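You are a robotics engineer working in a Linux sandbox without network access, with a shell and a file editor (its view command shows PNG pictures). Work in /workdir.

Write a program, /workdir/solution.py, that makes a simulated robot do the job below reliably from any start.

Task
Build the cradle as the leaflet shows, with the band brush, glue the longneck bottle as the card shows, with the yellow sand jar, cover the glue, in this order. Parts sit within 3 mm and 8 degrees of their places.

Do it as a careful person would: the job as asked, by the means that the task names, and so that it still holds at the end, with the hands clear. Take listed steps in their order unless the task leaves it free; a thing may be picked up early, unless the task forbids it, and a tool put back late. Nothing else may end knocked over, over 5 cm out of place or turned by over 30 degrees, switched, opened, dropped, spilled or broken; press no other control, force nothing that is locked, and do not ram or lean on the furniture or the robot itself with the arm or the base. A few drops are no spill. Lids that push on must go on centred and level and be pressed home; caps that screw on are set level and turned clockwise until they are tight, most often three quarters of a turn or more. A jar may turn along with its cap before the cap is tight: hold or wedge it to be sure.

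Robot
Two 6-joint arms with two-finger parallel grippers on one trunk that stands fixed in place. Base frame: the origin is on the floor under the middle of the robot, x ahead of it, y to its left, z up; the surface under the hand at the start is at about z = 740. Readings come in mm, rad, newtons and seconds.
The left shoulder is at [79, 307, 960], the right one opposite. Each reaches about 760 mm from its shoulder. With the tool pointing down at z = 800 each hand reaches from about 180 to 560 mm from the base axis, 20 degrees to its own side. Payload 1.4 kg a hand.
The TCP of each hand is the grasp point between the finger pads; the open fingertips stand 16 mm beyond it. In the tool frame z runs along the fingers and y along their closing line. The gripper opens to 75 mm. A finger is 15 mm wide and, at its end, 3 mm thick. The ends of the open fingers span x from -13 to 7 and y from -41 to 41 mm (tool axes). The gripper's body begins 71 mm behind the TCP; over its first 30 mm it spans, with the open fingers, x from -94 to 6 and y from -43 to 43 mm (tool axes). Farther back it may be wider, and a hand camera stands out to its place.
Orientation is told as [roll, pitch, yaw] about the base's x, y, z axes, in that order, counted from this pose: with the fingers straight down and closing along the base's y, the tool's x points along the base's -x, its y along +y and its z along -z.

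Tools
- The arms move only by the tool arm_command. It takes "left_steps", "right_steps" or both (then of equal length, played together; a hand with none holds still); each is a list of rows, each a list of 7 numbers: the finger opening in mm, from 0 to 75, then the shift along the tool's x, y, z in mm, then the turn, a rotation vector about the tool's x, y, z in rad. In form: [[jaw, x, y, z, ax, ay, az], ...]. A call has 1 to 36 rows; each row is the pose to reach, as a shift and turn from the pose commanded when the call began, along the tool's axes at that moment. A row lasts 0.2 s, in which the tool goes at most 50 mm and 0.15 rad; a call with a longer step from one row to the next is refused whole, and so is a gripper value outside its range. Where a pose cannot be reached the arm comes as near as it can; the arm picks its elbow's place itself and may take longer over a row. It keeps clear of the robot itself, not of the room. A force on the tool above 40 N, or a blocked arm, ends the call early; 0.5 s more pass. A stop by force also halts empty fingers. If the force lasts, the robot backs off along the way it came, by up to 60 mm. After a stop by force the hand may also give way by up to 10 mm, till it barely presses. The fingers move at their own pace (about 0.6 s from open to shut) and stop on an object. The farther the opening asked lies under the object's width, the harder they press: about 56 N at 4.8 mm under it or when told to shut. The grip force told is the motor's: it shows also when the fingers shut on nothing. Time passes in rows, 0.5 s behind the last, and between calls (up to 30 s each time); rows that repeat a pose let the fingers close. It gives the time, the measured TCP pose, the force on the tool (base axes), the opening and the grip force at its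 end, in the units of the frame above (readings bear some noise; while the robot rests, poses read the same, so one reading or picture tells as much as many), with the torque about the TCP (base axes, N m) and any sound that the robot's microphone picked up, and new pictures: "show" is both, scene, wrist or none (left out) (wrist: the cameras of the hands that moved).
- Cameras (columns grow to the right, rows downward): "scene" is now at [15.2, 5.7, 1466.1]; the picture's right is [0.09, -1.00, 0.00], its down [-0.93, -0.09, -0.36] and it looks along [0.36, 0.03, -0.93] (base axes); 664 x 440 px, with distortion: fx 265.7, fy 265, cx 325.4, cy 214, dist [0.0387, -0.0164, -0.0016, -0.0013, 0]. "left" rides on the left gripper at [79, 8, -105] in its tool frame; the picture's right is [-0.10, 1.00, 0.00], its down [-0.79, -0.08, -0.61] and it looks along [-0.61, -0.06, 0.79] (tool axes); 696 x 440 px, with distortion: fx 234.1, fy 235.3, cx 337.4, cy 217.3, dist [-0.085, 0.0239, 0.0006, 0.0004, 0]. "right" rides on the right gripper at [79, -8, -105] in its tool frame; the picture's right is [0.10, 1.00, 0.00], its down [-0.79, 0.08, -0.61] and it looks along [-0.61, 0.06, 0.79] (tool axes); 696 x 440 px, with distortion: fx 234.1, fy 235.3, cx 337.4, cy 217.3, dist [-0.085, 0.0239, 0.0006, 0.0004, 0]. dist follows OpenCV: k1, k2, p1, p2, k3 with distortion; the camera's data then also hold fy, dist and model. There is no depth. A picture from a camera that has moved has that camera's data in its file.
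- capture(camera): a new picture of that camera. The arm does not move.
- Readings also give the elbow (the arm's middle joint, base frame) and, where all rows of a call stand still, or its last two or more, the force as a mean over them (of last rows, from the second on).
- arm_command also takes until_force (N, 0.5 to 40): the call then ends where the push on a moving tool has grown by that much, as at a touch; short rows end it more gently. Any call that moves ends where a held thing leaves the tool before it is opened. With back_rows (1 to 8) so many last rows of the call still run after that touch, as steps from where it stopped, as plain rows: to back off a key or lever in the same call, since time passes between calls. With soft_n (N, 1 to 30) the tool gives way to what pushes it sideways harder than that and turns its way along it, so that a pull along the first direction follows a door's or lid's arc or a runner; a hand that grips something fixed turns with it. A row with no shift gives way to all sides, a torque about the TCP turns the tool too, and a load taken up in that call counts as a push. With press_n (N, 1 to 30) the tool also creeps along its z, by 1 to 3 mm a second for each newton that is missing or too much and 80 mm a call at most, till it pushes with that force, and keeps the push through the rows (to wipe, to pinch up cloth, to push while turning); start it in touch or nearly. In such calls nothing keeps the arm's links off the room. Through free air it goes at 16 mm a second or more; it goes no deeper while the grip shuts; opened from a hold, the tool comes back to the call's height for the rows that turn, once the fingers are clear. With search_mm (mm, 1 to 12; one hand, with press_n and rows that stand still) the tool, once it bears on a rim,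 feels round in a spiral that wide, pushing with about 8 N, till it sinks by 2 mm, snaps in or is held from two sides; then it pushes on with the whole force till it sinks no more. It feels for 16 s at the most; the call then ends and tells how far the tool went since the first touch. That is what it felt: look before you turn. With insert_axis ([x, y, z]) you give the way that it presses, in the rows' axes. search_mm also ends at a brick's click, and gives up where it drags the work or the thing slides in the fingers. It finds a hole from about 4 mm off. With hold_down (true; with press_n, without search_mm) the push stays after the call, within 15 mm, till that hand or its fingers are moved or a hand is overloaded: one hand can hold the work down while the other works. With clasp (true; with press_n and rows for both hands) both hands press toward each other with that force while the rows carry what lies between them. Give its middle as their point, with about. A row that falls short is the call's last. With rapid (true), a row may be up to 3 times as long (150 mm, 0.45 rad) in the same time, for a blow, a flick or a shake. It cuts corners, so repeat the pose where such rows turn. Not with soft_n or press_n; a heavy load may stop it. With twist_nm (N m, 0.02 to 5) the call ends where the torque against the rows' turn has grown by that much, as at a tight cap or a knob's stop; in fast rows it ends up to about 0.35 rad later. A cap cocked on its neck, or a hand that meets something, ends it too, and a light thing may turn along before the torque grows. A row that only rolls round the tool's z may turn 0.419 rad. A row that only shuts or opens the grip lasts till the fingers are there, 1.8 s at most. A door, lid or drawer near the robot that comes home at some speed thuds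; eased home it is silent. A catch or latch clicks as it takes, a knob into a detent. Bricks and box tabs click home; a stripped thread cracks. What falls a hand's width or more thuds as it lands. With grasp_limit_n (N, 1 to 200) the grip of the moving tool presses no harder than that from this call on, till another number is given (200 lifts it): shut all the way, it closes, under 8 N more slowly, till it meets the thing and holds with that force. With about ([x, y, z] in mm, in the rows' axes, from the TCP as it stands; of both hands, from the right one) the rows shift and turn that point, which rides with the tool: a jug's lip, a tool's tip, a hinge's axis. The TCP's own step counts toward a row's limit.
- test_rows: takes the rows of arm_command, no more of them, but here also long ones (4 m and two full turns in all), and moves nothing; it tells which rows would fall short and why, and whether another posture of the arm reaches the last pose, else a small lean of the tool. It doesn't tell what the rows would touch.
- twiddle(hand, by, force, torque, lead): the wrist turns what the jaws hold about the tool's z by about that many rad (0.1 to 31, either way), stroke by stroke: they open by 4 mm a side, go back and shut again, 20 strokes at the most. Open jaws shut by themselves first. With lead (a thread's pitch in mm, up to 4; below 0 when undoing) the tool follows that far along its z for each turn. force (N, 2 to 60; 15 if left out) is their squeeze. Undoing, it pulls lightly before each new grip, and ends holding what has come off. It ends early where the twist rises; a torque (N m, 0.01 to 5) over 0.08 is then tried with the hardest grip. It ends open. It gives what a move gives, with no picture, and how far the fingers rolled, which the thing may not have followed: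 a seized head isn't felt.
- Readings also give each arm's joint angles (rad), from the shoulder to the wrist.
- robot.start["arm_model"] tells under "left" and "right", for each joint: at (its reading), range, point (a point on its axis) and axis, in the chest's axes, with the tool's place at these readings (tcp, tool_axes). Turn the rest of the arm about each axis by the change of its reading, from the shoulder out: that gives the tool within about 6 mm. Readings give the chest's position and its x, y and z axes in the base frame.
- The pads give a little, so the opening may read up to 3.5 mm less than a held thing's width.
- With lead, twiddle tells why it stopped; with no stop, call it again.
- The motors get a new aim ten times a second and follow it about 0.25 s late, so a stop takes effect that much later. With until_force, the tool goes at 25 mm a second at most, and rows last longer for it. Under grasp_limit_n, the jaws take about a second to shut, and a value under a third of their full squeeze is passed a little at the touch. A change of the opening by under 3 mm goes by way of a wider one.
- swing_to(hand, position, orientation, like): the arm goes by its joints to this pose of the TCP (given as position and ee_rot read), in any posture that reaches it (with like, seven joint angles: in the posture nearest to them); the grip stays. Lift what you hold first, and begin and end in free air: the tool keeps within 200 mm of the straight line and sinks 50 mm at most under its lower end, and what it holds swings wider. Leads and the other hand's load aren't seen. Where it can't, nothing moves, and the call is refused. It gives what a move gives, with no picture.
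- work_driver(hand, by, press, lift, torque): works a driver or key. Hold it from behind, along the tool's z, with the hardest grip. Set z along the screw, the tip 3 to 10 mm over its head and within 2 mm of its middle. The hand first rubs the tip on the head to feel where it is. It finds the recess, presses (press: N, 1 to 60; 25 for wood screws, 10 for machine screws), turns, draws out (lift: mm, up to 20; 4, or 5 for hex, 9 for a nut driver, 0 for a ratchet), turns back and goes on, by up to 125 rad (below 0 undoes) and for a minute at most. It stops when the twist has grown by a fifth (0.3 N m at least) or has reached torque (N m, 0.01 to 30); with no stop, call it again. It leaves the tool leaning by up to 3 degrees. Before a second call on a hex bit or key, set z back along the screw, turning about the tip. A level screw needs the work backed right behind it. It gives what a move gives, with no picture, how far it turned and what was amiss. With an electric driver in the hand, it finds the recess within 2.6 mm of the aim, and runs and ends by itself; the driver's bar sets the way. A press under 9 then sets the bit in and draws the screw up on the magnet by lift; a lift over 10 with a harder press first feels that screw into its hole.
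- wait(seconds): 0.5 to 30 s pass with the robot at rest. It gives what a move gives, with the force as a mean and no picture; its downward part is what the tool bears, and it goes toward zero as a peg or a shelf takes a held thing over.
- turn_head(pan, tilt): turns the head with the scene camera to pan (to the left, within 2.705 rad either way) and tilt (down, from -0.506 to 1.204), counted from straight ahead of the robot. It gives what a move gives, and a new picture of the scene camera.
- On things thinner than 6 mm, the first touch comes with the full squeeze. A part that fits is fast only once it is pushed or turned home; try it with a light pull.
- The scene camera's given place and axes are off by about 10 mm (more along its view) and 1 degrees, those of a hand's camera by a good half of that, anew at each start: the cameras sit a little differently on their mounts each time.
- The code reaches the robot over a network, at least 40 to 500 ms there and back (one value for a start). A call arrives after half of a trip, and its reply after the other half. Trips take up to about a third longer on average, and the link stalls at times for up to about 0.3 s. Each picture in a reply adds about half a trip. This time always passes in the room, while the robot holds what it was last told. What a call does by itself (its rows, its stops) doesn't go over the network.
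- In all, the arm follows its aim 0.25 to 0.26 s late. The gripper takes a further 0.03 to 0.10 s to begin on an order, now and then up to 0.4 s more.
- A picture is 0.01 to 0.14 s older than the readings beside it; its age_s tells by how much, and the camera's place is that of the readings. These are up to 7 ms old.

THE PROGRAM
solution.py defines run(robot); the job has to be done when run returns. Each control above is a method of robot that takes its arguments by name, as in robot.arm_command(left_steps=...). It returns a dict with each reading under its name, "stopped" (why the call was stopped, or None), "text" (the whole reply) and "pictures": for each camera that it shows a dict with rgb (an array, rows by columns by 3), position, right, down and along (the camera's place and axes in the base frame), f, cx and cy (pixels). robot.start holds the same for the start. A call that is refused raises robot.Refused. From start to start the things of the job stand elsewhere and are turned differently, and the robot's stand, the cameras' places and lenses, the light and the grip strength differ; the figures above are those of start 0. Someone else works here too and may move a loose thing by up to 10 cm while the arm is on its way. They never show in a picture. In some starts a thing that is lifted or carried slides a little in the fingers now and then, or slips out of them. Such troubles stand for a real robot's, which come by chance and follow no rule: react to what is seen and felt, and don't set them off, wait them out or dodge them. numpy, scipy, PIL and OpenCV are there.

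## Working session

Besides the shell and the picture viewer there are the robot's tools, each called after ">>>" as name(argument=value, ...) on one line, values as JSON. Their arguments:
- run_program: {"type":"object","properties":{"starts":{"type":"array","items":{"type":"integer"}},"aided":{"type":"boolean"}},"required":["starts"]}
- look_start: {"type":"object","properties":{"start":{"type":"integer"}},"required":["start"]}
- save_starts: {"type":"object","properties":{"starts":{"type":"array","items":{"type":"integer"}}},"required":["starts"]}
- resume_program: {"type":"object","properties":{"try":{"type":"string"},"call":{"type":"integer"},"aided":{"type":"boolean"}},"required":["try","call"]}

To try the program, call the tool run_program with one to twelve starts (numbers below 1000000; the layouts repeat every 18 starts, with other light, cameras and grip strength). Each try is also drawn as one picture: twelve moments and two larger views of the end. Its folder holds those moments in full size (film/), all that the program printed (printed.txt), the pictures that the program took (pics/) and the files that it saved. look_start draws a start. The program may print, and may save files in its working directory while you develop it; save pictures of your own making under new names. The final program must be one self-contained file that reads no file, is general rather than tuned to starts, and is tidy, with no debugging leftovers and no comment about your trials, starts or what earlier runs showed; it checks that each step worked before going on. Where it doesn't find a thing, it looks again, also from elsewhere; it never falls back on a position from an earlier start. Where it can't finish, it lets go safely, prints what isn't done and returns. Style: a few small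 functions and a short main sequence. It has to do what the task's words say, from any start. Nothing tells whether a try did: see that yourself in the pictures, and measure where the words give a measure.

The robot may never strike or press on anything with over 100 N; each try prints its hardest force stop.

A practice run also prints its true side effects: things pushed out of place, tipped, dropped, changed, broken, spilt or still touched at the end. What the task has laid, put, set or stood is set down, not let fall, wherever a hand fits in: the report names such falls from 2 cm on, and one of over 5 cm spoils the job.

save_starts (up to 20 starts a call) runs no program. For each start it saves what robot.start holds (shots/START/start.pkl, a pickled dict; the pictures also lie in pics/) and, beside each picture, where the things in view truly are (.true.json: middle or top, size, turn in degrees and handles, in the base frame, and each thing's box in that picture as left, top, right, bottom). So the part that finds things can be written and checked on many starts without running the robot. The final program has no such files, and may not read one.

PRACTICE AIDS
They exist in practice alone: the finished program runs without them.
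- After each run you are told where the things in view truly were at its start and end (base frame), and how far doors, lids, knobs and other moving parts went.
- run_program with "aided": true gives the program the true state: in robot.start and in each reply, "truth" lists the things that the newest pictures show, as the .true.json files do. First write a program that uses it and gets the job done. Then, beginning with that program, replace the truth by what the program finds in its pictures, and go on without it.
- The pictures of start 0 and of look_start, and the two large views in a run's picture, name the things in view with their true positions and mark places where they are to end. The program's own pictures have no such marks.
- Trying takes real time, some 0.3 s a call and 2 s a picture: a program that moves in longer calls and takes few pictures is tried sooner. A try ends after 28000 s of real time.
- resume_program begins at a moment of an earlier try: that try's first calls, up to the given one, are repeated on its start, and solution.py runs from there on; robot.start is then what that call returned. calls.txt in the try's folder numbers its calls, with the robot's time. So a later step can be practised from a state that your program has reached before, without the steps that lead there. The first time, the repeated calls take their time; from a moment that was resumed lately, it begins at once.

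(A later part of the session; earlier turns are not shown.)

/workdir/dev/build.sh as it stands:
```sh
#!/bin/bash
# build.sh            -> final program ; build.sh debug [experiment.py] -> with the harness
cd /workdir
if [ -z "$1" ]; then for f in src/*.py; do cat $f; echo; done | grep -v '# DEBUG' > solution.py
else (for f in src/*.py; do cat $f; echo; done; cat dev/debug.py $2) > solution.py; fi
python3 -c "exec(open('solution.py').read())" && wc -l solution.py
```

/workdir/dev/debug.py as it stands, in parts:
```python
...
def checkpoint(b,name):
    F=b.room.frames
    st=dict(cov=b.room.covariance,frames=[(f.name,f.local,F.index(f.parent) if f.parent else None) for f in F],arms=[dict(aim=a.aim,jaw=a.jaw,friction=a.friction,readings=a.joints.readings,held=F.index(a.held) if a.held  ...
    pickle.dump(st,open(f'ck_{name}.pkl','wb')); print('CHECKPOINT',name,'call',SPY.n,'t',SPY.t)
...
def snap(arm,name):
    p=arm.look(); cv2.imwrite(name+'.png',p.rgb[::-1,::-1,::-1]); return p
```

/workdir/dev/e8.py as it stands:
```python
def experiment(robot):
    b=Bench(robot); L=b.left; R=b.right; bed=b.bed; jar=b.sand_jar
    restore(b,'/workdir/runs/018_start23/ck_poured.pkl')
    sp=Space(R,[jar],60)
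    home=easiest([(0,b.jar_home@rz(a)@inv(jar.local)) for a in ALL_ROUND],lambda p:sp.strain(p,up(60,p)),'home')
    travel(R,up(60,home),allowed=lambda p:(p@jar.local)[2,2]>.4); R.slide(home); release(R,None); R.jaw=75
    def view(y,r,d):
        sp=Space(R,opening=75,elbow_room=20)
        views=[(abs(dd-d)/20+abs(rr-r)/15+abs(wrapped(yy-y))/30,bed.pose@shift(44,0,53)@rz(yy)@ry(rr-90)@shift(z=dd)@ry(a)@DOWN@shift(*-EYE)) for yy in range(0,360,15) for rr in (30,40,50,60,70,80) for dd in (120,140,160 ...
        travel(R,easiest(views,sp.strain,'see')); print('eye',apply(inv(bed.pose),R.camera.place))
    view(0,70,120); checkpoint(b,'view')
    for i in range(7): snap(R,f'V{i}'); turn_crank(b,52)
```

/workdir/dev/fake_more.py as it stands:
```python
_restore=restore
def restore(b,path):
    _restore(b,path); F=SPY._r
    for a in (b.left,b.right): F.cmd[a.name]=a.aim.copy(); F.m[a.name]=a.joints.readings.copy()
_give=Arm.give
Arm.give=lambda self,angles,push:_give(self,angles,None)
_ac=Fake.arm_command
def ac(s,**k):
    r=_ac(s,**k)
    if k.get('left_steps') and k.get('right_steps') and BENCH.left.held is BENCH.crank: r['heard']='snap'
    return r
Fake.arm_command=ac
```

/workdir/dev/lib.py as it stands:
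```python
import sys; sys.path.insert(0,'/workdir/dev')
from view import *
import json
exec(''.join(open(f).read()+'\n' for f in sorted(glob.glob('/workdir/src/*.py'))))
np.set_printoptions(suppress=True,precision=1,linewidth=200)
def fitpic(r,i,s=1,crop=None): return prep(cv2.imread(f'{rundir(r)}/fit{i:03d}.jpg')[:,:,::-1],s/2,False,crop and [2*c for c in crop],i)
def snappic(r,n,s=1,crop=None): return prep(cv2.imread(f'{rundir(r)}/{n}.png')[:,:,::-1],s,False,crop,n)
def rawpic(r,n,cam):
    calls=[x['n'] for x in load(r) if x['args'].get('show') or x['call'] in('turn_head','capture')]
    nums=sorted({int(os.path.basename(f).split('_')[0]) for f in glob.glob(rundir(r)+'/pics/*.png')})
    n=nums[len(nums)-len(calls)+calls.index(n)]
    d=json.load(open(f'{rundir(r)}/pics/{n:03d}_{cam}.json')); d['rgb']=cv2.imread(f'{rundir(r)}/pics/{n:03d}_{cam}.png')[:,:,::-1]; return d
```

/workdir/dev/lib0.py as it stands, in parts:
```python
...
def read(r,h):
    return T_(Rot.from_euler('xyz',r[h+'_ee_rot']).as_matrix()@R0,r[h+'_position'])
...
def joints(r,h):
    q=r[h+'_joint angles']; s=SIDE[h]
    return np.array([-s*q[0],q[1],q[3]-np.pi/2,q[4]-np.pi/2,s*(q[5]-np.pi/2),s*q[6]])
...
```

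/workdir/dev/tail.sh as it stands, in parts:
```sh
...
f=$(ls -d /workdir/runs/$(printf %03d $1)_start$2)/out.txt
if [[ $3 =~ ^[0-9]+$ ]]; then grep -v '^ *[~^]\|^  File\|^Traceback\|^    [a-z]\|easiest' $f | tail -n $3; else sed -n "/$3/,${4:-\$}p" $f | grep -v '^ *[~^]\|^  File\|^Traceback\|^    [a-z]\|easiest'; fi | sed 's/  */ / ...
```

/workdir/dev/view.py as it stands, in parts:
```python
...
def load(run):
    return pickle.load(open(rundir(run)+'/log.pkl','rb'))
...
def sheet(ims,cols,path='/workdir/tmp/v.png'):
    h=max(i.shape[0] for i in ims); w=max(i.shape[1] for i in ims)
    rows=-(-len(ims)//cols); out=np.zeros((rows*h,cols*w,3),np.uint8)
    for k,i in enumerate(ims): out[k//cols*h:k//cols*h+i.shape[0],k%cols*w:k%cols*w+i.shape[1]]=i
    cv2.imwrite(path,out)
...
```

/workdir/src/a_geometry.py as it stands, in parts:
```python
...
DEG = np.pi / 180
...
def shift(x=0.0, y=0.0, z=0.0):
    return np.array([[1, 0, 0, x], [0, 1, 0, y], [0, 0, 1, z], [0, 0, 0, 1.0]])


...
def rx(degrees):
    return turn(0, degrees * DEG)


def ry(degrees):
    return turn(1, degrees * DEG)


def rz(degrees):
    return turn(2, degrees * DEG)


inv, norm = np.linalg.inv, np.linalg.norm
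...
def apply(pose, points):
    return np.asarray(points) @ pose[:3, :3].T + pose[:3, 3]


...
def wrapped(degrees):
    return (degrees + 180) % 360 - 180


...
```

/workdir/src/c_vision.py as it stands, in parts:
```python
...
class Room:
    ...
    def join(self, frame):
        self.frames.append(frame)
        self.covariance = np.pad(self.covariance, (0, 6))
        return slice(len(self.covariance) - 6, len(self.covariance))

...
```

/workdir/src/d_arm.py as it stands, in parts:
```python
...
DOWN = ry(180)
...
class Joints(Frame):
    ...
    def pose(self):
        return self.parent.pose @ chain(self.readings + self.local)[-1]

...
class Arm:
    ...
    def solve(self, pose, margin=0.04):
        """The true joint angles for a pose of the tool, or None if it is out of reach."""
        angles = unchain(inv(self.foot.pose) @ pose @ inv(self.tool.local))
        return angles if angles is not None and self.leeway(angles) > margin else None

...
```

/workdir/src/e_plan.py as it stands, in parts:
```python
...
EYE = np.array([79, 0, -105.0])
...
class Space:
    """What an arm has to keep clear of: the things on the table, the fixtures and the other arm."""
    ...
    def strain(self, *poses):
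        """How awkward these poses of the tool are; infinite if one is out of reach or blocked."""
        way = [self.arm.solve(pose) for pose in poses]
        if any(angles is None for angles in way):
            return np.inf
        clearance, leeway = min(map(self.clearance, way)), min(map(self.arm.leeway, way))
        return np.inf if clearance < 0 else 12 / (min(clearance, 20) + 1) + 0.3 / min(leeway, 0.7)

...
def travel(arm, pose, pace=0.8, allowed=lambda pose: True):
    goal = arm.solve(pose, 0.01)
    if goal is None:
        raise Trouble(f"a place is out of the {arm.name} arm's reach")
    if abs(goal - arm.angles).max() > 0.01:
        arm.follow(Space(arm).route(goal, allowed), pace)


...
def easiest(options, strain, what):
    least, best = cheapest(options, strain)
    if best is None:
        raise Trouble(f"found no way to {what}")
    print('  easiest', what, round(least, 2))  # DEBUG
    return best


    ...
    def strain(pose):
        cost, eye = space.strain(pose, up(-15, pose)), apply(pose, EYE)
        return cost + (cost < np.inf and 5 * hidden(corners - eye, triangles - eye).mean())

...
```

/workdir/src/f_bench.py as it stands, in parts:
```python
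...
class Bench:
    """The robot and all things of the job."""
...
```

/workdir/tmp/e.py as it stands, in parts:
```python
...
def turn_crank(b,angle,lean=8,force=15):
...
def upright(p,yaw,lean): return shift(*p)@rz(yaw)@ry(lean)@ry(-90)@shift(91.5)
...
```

View /workdir/tmp/v.png

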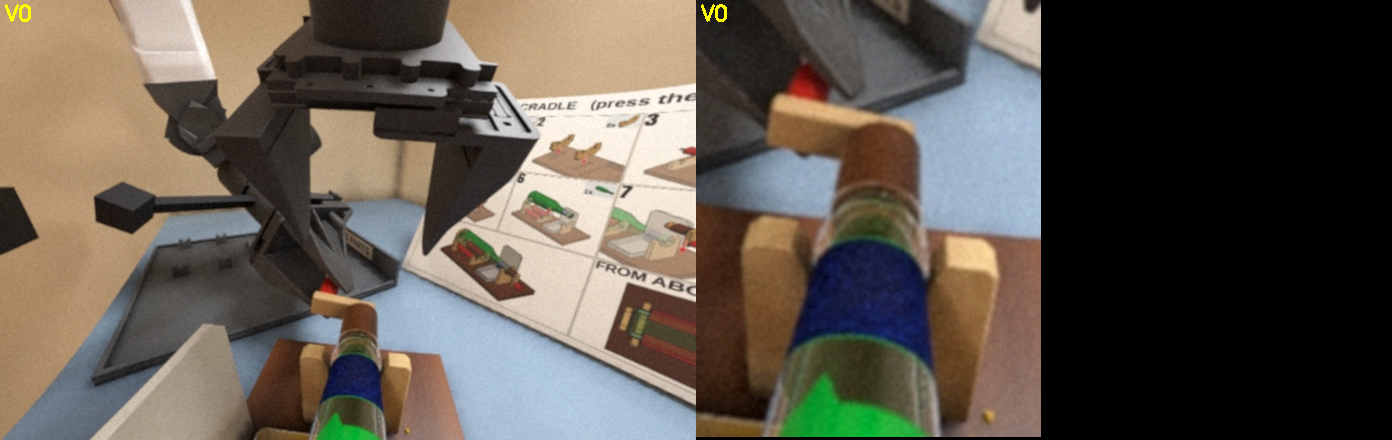

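```bash
cd /workdir && cat >> dev/e7lib.py <<'EOF'
def sweep_spaces(b,**k):
    L=b.left; r0=L.joints.readings; out=[]
    for a,l in ((0,8),(-90,8),(180,8),(90,60),(0,60)):
        L.joints.readings=L.solve(b.bed.pose@shift(149.7,0,53)@rx(-a)@shift(z=27.2)@rx(a-l)@ry(25)@DOWN,-1)-L.joints.local; out.append(Space(b.right,**k))
    L.joints.readings=r0; return out
def view(b,y,r,d):
    R=b.right; bed=b.bed; sps=sweep_spaces(b,opening=75,elbow_room=15)
    views=[(abs(dd-d)/20+abs(rr-r)/15+abs(wrapped(yy-y))/30,bed.pose@shift(44,0,53)@rz(yy)@ry(rr-90)@shift(z=dd)@ry(a)@DOWN@shift(*-EYE)) for yy in range(0,360,15) for rr in (30,40,50,60,70,80) for dd in (120,140,160,180,210) for a in (10,22)]
    travel(R,easiest(views,lambda p:max(s.strain(p) for s in sps),'see')); print('eye',apply(inv(bed.pose),R.camera.place))
EOF
python3 - <<'EOF'
p='dev/e8.py'; s=open(p).read()
s=s[:s.index('    def view')]+'''    view(b,45,50,130); checkpoint(b,'view')
    for i in range(7): snap(R,f'V{i}'); turn_crank(b,52)
'''
open(p,'w').write(s)
EOF
cat dev/e7lib.py dev/e8.py > tmp/e.py; dev/build.sh debug tmp/e.py && python3 dev/fake.py 5 | grep -v knob| tail -6 | cut -c1-200
```

```text
1332 solution.py
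######## layout 5
  easiest home 1.41
  easiest see 3.87
eye [-83.2  -36.37 121.14]
CHECKPOINT view call 6 t 16.700000000000003
END calls 58 t 103.10000000000008 cpu 3
```

```bash
cd /workdir && sed -i 's/sps=sweep_spaces(b,opening=75,elbow_room=15)/R.jaw=20; sps=sweep_spaces(b,opening=20,elbow_room=10)/' dev/e7lib.py; sed -i 's/view(b,45,50,130)/view(b,-60,60,130)/' dev/e8.py; cat dev/e7lib.py dev/e8.py > tmp/e.py; dev/build.sh debug tmp/e.py && python3 dev/fake.py 5 | grep -v knob| tail -4 | cut -c1-200
```

```text
1332 solution.py
  easiest see 3.59
eye [ 38.52  68.17 156.25]
CHECKPOINT view call 6 t 20.300000000000004
END calls 58 t 106.70000000000009 cpu 3
```

>>> resume_program(try="018_start23", call=609, aided=true)

```text
start 23: the program ran to its end; ended at 1422 s after 58 calls; force stops 0; side effects: none; picture: runs/022_start23/film.png
truly, at the start (base frame, mm): cradle bed middle [387.0, 42.0, 748.0], turned 87.0 degrees; roller cheek middle [489.0, 447.0, 767.0], turned -87.0 degrees; roller cheek middle [491.0, 392.0, 767.0], turned -87.0 degrees; rubber roller middle [311.0, 406.0, 762.0], turned -48.0 degrees; rubber roller middle [365.0, 409.0, 762.0], turned -48.0 degrees; end stop middle [494.0, 337.0, 789.0], turned -87.0 degrees; neck fork middle [497.0, 277.0, 780.0], turned -87.0 degrees; catch pan middle [349.0, 278.0, 757.0], turned -87.0 degrees; sand guard middle [413.0, 411.0, 794.0], turned -87.0 degrees; longneck bottle middle [543.0, -253.0, 779.0], turned 106.0 degrees; crank cork middle [355.0, -425.0, 751.0], turned 106.0 degrees; band brush middle [470.0, -212.0, 765.0], turned 90.0 degrees; yellow sand jar middle [387.0, -175.0, 779.0], turned 75.0 degrees; glue jar middle [315.0, -280.0, 787.0], turned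 110.0 degrees; cradle parts tray middle [418.0, 349.0, 761.0], turned -87.0 degrees; bottle and brush tray middle [515.0, -255.0, 761.0], turned -90.0 degrees
truly, at the end (base frame, mm): cradle bed middle [383.0, 24.0, 748.0], turned 56.0 degrees; roller cheek middle [318.0, -74.0, 767.0], turned -124.0 degrees; roller cheek middle [370.0, 4.0, 767.0], turned -124.0 degrees; rubber roller middle [323.0, -23.0, 776.0], turned 146.0 degrees; end stop middle [308.0, -89.0, 789.0], turned -124.0 degrees; neck fork middle [433.0, 98.0, 780.0], turned -124.0 degrees; catch pan middle [407.0, 59.0, 757.0], turned -124.0 degrees; sand guard middle [353.0, 95.0, 794.0], turned 56.0 degrees; longneck bottle middle [377.0, 14.0, 809.0], turned 147.0 degrees; crank cork middle [444.0, 134.0, 811.0], turned 146.0 degrees; band brush middle [469.0, -212.0, 765.0], turned 90.0 degrees; yellow sand jar middle [394.0, -165.0, 779.0], turned 86.0 degrees; cradle parts tray middle [418.0, 349.0, 761.0], turned -87.0 degrees; bottle cradle leaflet middle [757.0, 84.0, 873.0], turned -75.0 degrees; bottle and brush tray middle [514.0, -255.0, 761.0], turned -90.0 degrees; glue jar middle [315.0, -280.0, 787.0], turned 110.0 degrees
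```

```bash
cd /workdir && python3 -c "
exec(open('dev/lib.py').read())
c=(280,230,430,370)
sheet([snappic(22,'V0',.49)]+[snappic(22,f'V{i}',2.3,c) for i in range(7)],4)
"
```

```text
(no output)
```

View /workdir/tmp/v.png

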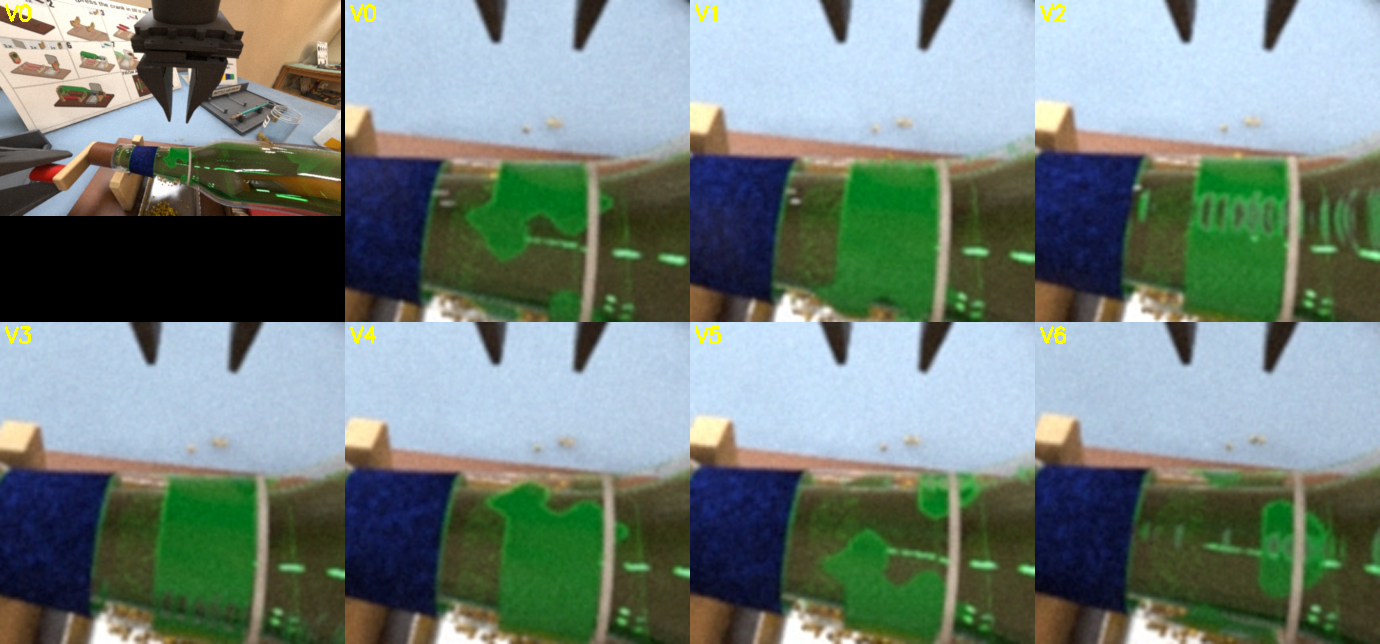

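```bash
cd /workdir
python3 -c "
exec(open('dev/lib.py').read())
L=load(16); o=[]
for r in L[60:112]:
    T={t['name']:t for t in r.get('truth') or []}
    if r['hand']=='left' and r['caller'][-2] in('grip','slide'):
        k=((np.array(T['crank cork']['centre'])-(383,24,809))@rz(56)[:3,:3]); tool=inv(shift(385.5,22,809)@rz(56))@r['tool']
        o.append(f\"{r['caller'][-2]}{r['left_gripper_width']:.0f}: {k[0]:.1f} {tool[0,3]:.1f} y{tool[0,1]/DEG:.1f}\")
print(' | '.join(o))
"
cat > dev/s1.py <<'EOF'
def experiment(robot):
    b=Bench(robot); L=b.left; R=b.right; bed=b.bed; th=b.brush
    restore(b,'/workdir/runs/016_start23/ck_over.pkl')
    for X,Y,yaw in ((383,24,56),(360,0,70),(400,0,80)):
        bed.local=shift(X,Y,756)@rz(yaw); print(yaw); sps=sweep_spaces(b,ignore=[th])
        for lean in (10,20,30,40):
            print(' ',lean,[(w,round(max(s.strain(*[bed.pose@upright((x,0,z),w,lean)@inv(th.local) for x,z in ((28,70),(52,68),(40,110))]) for s in sps),1)) for w in (-120,-105,-90,-75,-60,-45,-30,45,60,75,90)], apply(upright((40,0,70),-90,lean)@inv(th.local),EYE).round())
EOF
cat dev/e7lib.py dev/s1.py > tmp/e.py; dev/build.sh debug tmp/e.py && python3 dev/fake.py 5 | sed 's/np.float64//g; s/\.0\b//g; s/, /,/g; s/[()]//g'
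```

```text
slide26: 123.5 153.2 y-0.3 | grip13: 123.5 153.0 y0.0 | slide13: 124.6 152.6 y-0.2 | grip26: 123.7 153.7 y-0.1 | slide26: 124.3 153.1 y-0.4 | grip13: 123.5 152.8 y0.2 | slide13: 124.2 152.6 y0.3 | grip26: 125.4 153.0 y-0.1 | slide26: 124.5 152.9 y-0.1 | grip13: 124.5 153.1 y0.2 | slide13: 125.0 152.0 y0.2 | grip26: 124.8 151.1 y0.2 | slide26: 125.0 152.4 y-0.5 | grip13: 125.0 153.1 y0.2 | slide13: 125.3 152.6 y0.0 | grip26: 126.1 152.2 y0.0 | slide26: 126.1 153.0 y-0.2 | grip13: 125.3 155.1 y0.0 | slide13: 125.3 154.1 y-0.2 | grip26: 125.3 152.8 y-0.3 | slide26: 125.3 152.2 y-0.2 | grip13: 125.9 153.0 y-0.2 | slide13: 126.0 151.8 y-0.1 | grip26: 125.4 150.4 y-0.3
1331 solution.py
######## layout 5
56
  10 [-120,inf,-105,inf,-90,inf,-75,inf,-60,inf,-45,inf,-30,inf,45,inf,60,inf,75,inf,90,inf] [ 39. 119. 151.]
  20 [-120,inf,-105,inf,-90,inf,-75,inf,-60,inf,-45,inf,-30,inf,45,inf,60,inf,75,inf,90,inf] [ 39. 103. 170.]
  30 [-120,inf,-105,inf,-90,inf,-75,inf,-60,inf,-45,inf,-30,inf,45,inf,60,inf,75,inf,90,inf] [ 39.  84. 187.]
  40 [-120,inf,-105,inf,-90,inf,-75,inf,-60,inf,-45,inf,-30,inf,45,inf,60,inf,75,inf,90,inf] [ 39.  63. 199.]
70
  10 [-120,inf,-105,inf,-90,inf,-75,inf,-60,inf,-45,inf,-30,inf,45,inf,60,inf,75,inf,90,inf] [ 39. 119. 151.]
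  20 [-120,inf,-105,inf,-90,inf,-75,inf,-60,inf,-45,inf,-30,inf,45,inf,60,inf,75,inf,90,inf] [ 39. 103. 170.]
  30 [-120,inf,-105,inf,-90,inf,-75,inf,-60,inf,-45,inf,-30,inf,45,inf,60,inf,75,inf,90,inf] [ 39.  84. 187.]
  40 [-120,inf,-105,5.4,-90,inf,-75,inf,-60,inf,-45,inf,-30,inf,45,inf,60,inf,75,inf,90,inf] [ 39.  63. 199.]
80
  10 [-120,inf,-105,inf,-90,inf,-75,inf,-60,inf,-45,inf,-30,inf,45,inf,60,inf,75,inf,90,inf] [ 39. 119. 151.]
  20 [-120,inf,-105,inf,-90,inf,-75,inf,-60,inf,-45,inf,-30,inf,45,inf,60,inf,75,inf,90,inf] [ 39. 103. 170.]
  30 [-120,inf,-105,inf,-90,inf,-75,inf,-60,inf,-45,inf,-30,inf,45,inf,60,inf,75,inf,90,inf] [ 39.  84. 187.]
  40 [-120,inf,-105,7,-90,inf,-75,inf,-60,inf,-45,inf,-30,inf,45,inf,60,inf,75,inf,90,inf] [ 39.  63. 199.]
END calls 0 t 0 cpu 2
```

```bash
cd /workdir && ls && wc -l src/*.py dev/*.py && cat dev/build.sh && cat src/a_geometry.py src/b_shapes.py
```

```text
dev
pics
runs
shots
solution.py
src
start0
tmp
   161 src/a_geometry.py
    49 src/b_shapes.py
   249 src/c_vision.py
   231 src/d_arm.py
   141 src/e_plan.py
    57 src/f_bench.py
   168 src/g_handle.py
   153 src/i_build.py
    80 dev/calib.py
    73 dev/debug.py
    19 dev/e1.py
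    18 dev/e2.py
    38 dev/e3.py
    43 dev/e4.py
    11 dev/e5.py
    37 dev/e6.py
    63 dev/e7.py
    34 dev/e7lib.py
     8 dev/e8.py
    48 dev/fake.py
    12 dev/fake_more.py
     5 dev/fits.py
    12 dev/lib.py
    78 dev/lib0.py
     7 dev/s1.py
    16 dev/slips.py
     7 dev/track.py
    60 dev/view.py
  1878 total
#!/bin/bash
# build.sh            -> final program ; build.sh debug [experiment.py] -> with the harness
cd /workdir
if [ -z "$1" ]; then for f in src/*.py; do cat $f; echo; done | grep -v '# DEBUG' > solution.py
else (for f in src/*.py; do cat $f; echo; done; cat dev/debug.py $2) > solution.py; fi
python3 -c "exec(open('solution.py').read())" && wc -l solution.py
"""Builds the bottle cradle, glues the next band of the bottle and covers the glue with sand.

Every thing has a small solid model.  The models' edges are fitted to the pictures, and one Kalman
filter keeps the places of all things together with the errors of the arms and of the cameras.
Lengths are in mm; poses are 4 x 4 matrices in the base frame.
"""
import collections
import functools
import itertools

import cv2
import numpy as np
from scipy.spatial.transform import Rotation

cv2.setNumThreads(1)
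TABLE = 740.0
DEG = np.pi / 180
RANDOM = np.random.default_rng(0)


class Trouble(Exception):
    """A step did not work."""


# ---------------------------------------------------------------- poses

def shift(x=0.0, y=0.0, z=0.0):
    return np.array([[1, 0, 0, x], [0, 1, 0, y], [0, 0, 1, z], [0, 0, 0, 1.0]])


def turn(axis, angle):
    pose, i, j = np.eye(4), (axis + 1) % 3, (axis + 2) % 3
    pose[i, i] = pose[j, j] = np.cos(angle)
    pose[j, i] = np.sin(angle)
    pose[i, j] = -pose[j, i]
    return pose


def rx(degrees):
    return turn(0, degrees * DEG)


def ry(degrees):
    return turn(1, degrees * DEG)


def rz(degrees):
    return turn(2, degrees * DEG)


inv, norm = np.linalg.inv, np.linalg.norm


def from_step(step):
    """The pose for a shift and a rotation vector."""
    pose = shift(*step[:3])
    pose[:3, :3] = cv2.Rodrigues(np.array(step[3:], float))[0]
    return pose


def to_step(pose):
    return np.r_[pose[:3, 3], Rotation.from_matrix(pose[:3, :3]).as_rotvec()]


def apply(pose, points):
    return np.asarray(points) @ pose[:3, :3].T + pose[:3, 3]


def unit(vectors):
    return vectors / (norm(vectors, axis=-1, keepdims=True) + 1e-12)


def heading(vector):
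    return np.arctan2(vector[1], vector[0]) / DEG


def wrapped(degrees):
    return (degrees + 180) % 360 - 180


# ---------------------------------------------------------------- solids

class Solid:
    """Edges (two ends and the normals of both faces), which of them are sharp, triangles that hide things,
    and boxes to keep clear of (middle, half size, and which two axes span a round section)."""

    def __init__(self, edges=(), sharp=(), triangles=(), boxes=()):
        self.edges = np.reshape(edges, (-1, 4, 3))
        self.sharp = np.array(sharp, bool)
        self.triangles = np.reshape(triangles, (-1, 3, 3))
        self.boxes = np.reshape(boxes, (-1, 3, 3))

    def __add__(self, other):
        return Solid(np.r_[self.edges, other.edges], np.r_[self.sharp, other.sharp],
                     np.r_[self.triangles, other.triangles], np.r_[self.boxes, other.boxes])

    def points(self):
        """Some points all over its edges."""
        points = np.concatenate([np.linspace(a, b, int(norm(b - a) / 20) + 1, endpoint=False) for a, b in self.edges[:, :2]])
        return points[np.unique(np.round(points / 10), axis=0, return_index=True)[1]]

    def unmarked(self):
        return Solid(triangles=self.triangles, boxes=self.boxes)

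    def see_through(self):
        return Solid(self.edges, self.sharp, boxes=self.boxes)

    def hollow(self, wall, floor):
        """The same with a floor and four walls in place of its one box, which stands on the origin."""
        x, y, z = self.boxes[0, 1] * (1, 1, 2)
        parts = [(-x, x, -y, y, 0, floor), (-x, wall - x, -y, y, 0, z), (x - wall, x, -y, y, 0, z),
                 (-x, x, -y, wall - y, 0, z), (-x, x, y - wall, y, 0, z)]
        return Solid(self.edges, self.sharp, self.triangles, [block(*part).boxes for part in parts])


def loft(rings, crease=50, stride=1):
    """The solid through rings of corners that run anticlockwise about the way from ring to ring."""
    rings = np.array(rings, float)
    after = np.roll(rings, -1, 1)
    sides = unit(np.cross(after[1:] - rings[:-1], rings[1:] - after[:-1]))
    caps = unit(np.cross(rings, after).sum(1, keepdims=True)) * np.ones_like(rings)
    faces = np.r_[-caps[:1], sides, caps[-1:]]
    edges = np.r_[np.stack([rings, after, faces[:-1], faces[1:]], 2).reshape(-1, 4, 3),
                  np.stack([rings[:-1], rings[1:], sides, np.roll(sides, 1, 1)], 2).reshape(-1, 4, 3)]
    few = rings[:, ::stride]
    few = np.r_[few[:1, :1] * np.ones_like(few[:1]), few, few[-1:, :1] * np.ones_like(few[:1])]
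    after = np.roll(few, -1, 1)
    triangles = np.r_[np.stack([few[:-1], after[:-1], after[1:]], 2)[1:], np.stack([few[:-1], after[1:], few[1:]], 2)[:-1]]
    low, high = rings.min((0, 1)), rings.max((0, 1))
    box = (low + high) / 2, (high - low) / 2, (abs(caps[0, 0]) < 0.5) * (stride > 1)
    return Solid(edges, (edges[:, 2] * edges[:, 3]).sum(1) < np.cos(crease * DEG), triangles, box)


def lathe(profile, pose=np.eye(4), crease=50):
    """A turned solid from (height, radius) pairs."""
    angle = np.arange(36) * 10 * DEG
    rings = [np.c_[r * np.cos(angle), r * np.sin(angle), np.full(36, z)] for z, r in profile]
    return loft(apply(pose, rings), crease, stride=3)


def oblong(x0, x1, y0, y1, z):
    return [(x0, y0, z), (x1, y0, z), (x1, y1, z), (x0, y1, z)]


def block(x0, x1, y0, y1, z0, z1):
    return loft([oblong(x0, x1, y0, y1, z) for z in (z0, z1)])


def plate(half, thickness):
    """An upright plate across x from one half of its outline: (y, z) pairs from the foot to the top."""
    outline = [(0, 0)] + list(half) + [(-y, z) for y, z in half[::-1]]
    return loft([[(x, y, z) for y, z in outline] for x in (-thickness / 2, thickness / 2)])


def mark(corners):
    """A closed line on a face that looks up."""
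    up = (0, 0, 1)
    return Solid([(a, b, up, up) for a, b in zip(corners, np.roll(corners, -1, 0))], [True] * len(corners))


# ---------------------------------------------------------------- the things of the job

ALONG_X = ry(90)
SLOTS = [(-136.6, 0, 9.6, 32.5), (-117.6, 0, 9.6, 70.6), (-24.6, 0, 9.6, 70.6),
         (42.1, 0, 63.2, 105.5), (42.1, 62.1, 74.7, 5.3), (89.1, 0, 9.6, 48.5)]
BED = sum((mark(oblong(x - dx / 2, x + dx / 2, y - dy / 2, y + dy / 2, 0)) for x, y, dx, dy in SLOTS),
          block(-150, 150, -72, 72, -16, 0))
CHEEK = plate([(34.5, 0), (34.5, 10.8), (44.9, 10.8), (44.9, 39.1), (41.8, 41.7), (29.9, 41.7), (27.5, 37.5),
               (27.5, 26.6), (20.4, 26.6), (20.4, 32.3), (18.8, 35.6), (10, 28.8)], 8.7)
FORK = plate([(23.7, 0), (23.7, 11), (29.8, 11), (29.8, 65.4), (27.2, 69), (17.7, 69), (13.8, 55.9), (6.3, 48.4)], 8.7)
STOP = (plate([(15.5, 0), (15.5, 11), (23.7, 11), (23.7, 73.8), (13.9, 85.7)], 8.7)
        + lathe([(-6, 14.9), (6, 14.9)], shift(z=63.7) @ ALONG_X))
GUARD = plate([(37.1, 0), (37.1, 88.3), (29.2, 95.9)], 4.7)
ROLLER = lathe([(-41, 10), (-40, 11), (40, 11), (41, 10)], ALONG_X) + lathe([(-54.4, 2.5), (54.4, 2.5)], ALONG_X)
PAN = loft([[(26 * np.sign(np.cos(q)) + 5 * np.cos(q + a), 47 * np.sign(np.sin(q)) + 5 * np.sin(q + a), z)
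             for q in np.arange(45, 360, 90) * DEG for a in np.arange(-45, 46, 30) * DEG] for z in (0, 22)]).hollow(1, 1)
BOTTLE = (lathe([(0, 27.5), (4, 30.2), (118, 30.2), (128, 27.8), (142, 20.7)], ALONG_X, 80)
          + lathe([(142, 20.7), (152, 18), (162, 17), (184.7, 15.2)], ALONG_X, 179)
          + lathe([(184.7, 15.1), (208, 13.2)], ALONG_X) + lathe([(208, 13.1), (227.5, 13.1)], ALONG_X))
CRANK = (lathe([(0, 7.5), (2, 9), (14.2, 9)], ALONG_X) + lathe([(14.2, 11.8), (40.7, 11.8)], ALONG_X)
         + block(40.7, 48.3, -8.9, 36, -7.1, 7.1) + lathe([(48.3, 6.8), (72.2, 6.8), (73.7, 5.3)], shift(y=27.2) @ ALONG_X))
BRUSH = lathe([(-91.5, 1), (-87, 4.5), (-81, 5.3), (-72, 2.4), (-50, 3.2), (-35, 4.3), (20, 3.6), (70, 2.6), (91, 1.8)],
              ALONG_X, 60)
GLUE_JAR = (lathe([(0, 30), (5, 32.4), (68, 32.4), (76, 30), (80.7, 23.7)], crease=80)
            + lathe([(80.7, 23.7), (93.6, 23.7)]))
SAND_JAR = lathe([(0, 21), (3, 22.8), (62, 22.8), (68, 21.5), (77.3, 21.5)], crease=70)


def tray(half_depth):
    return (block(-130, 130, -half_depth, half_depth, 0, 10.5).see_through().hollow(4.3, 6)
            + block(-130, 130, half_depth - 5.3, half_depth, 6, 42)
            + mark(oblong(-125.7, 125.7, 4.3 - half_depth, half_depth - 4.3, 10.5)))


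# Sections of a finger: z, its back and front in x, its inner and outer face in y.
FINGER = np.array([(-60, -66, 8.9, 2.3, 23.4), (-49.5, -64.5, 5.9, 3.4, 23.1), (-12.2, -30.3, 5.7, 1, 7.6),
                   (1.5, -18.2, 5.6, 0.2, 5.2), (15.4, -5.7, 5.4, 0.2, 2.8)])


def finger_rings(sections, opening, side):
    half = 0.504 * opening
    return np.array([[(back, half + inner, z), (front, half + inner, z), (front, half + outer, z),
                      (back, half + inner + 1.5, z)][::side] for z, back, front, inner, outer in sections]) * (1, side, 1)


def gripper(opening):
    return sum((loft(finger_rings(FINGER, opening, side), 179) for side in (1, -1)),
               block(-94, 8, -60, 60, -200, -58).unmarked())
```

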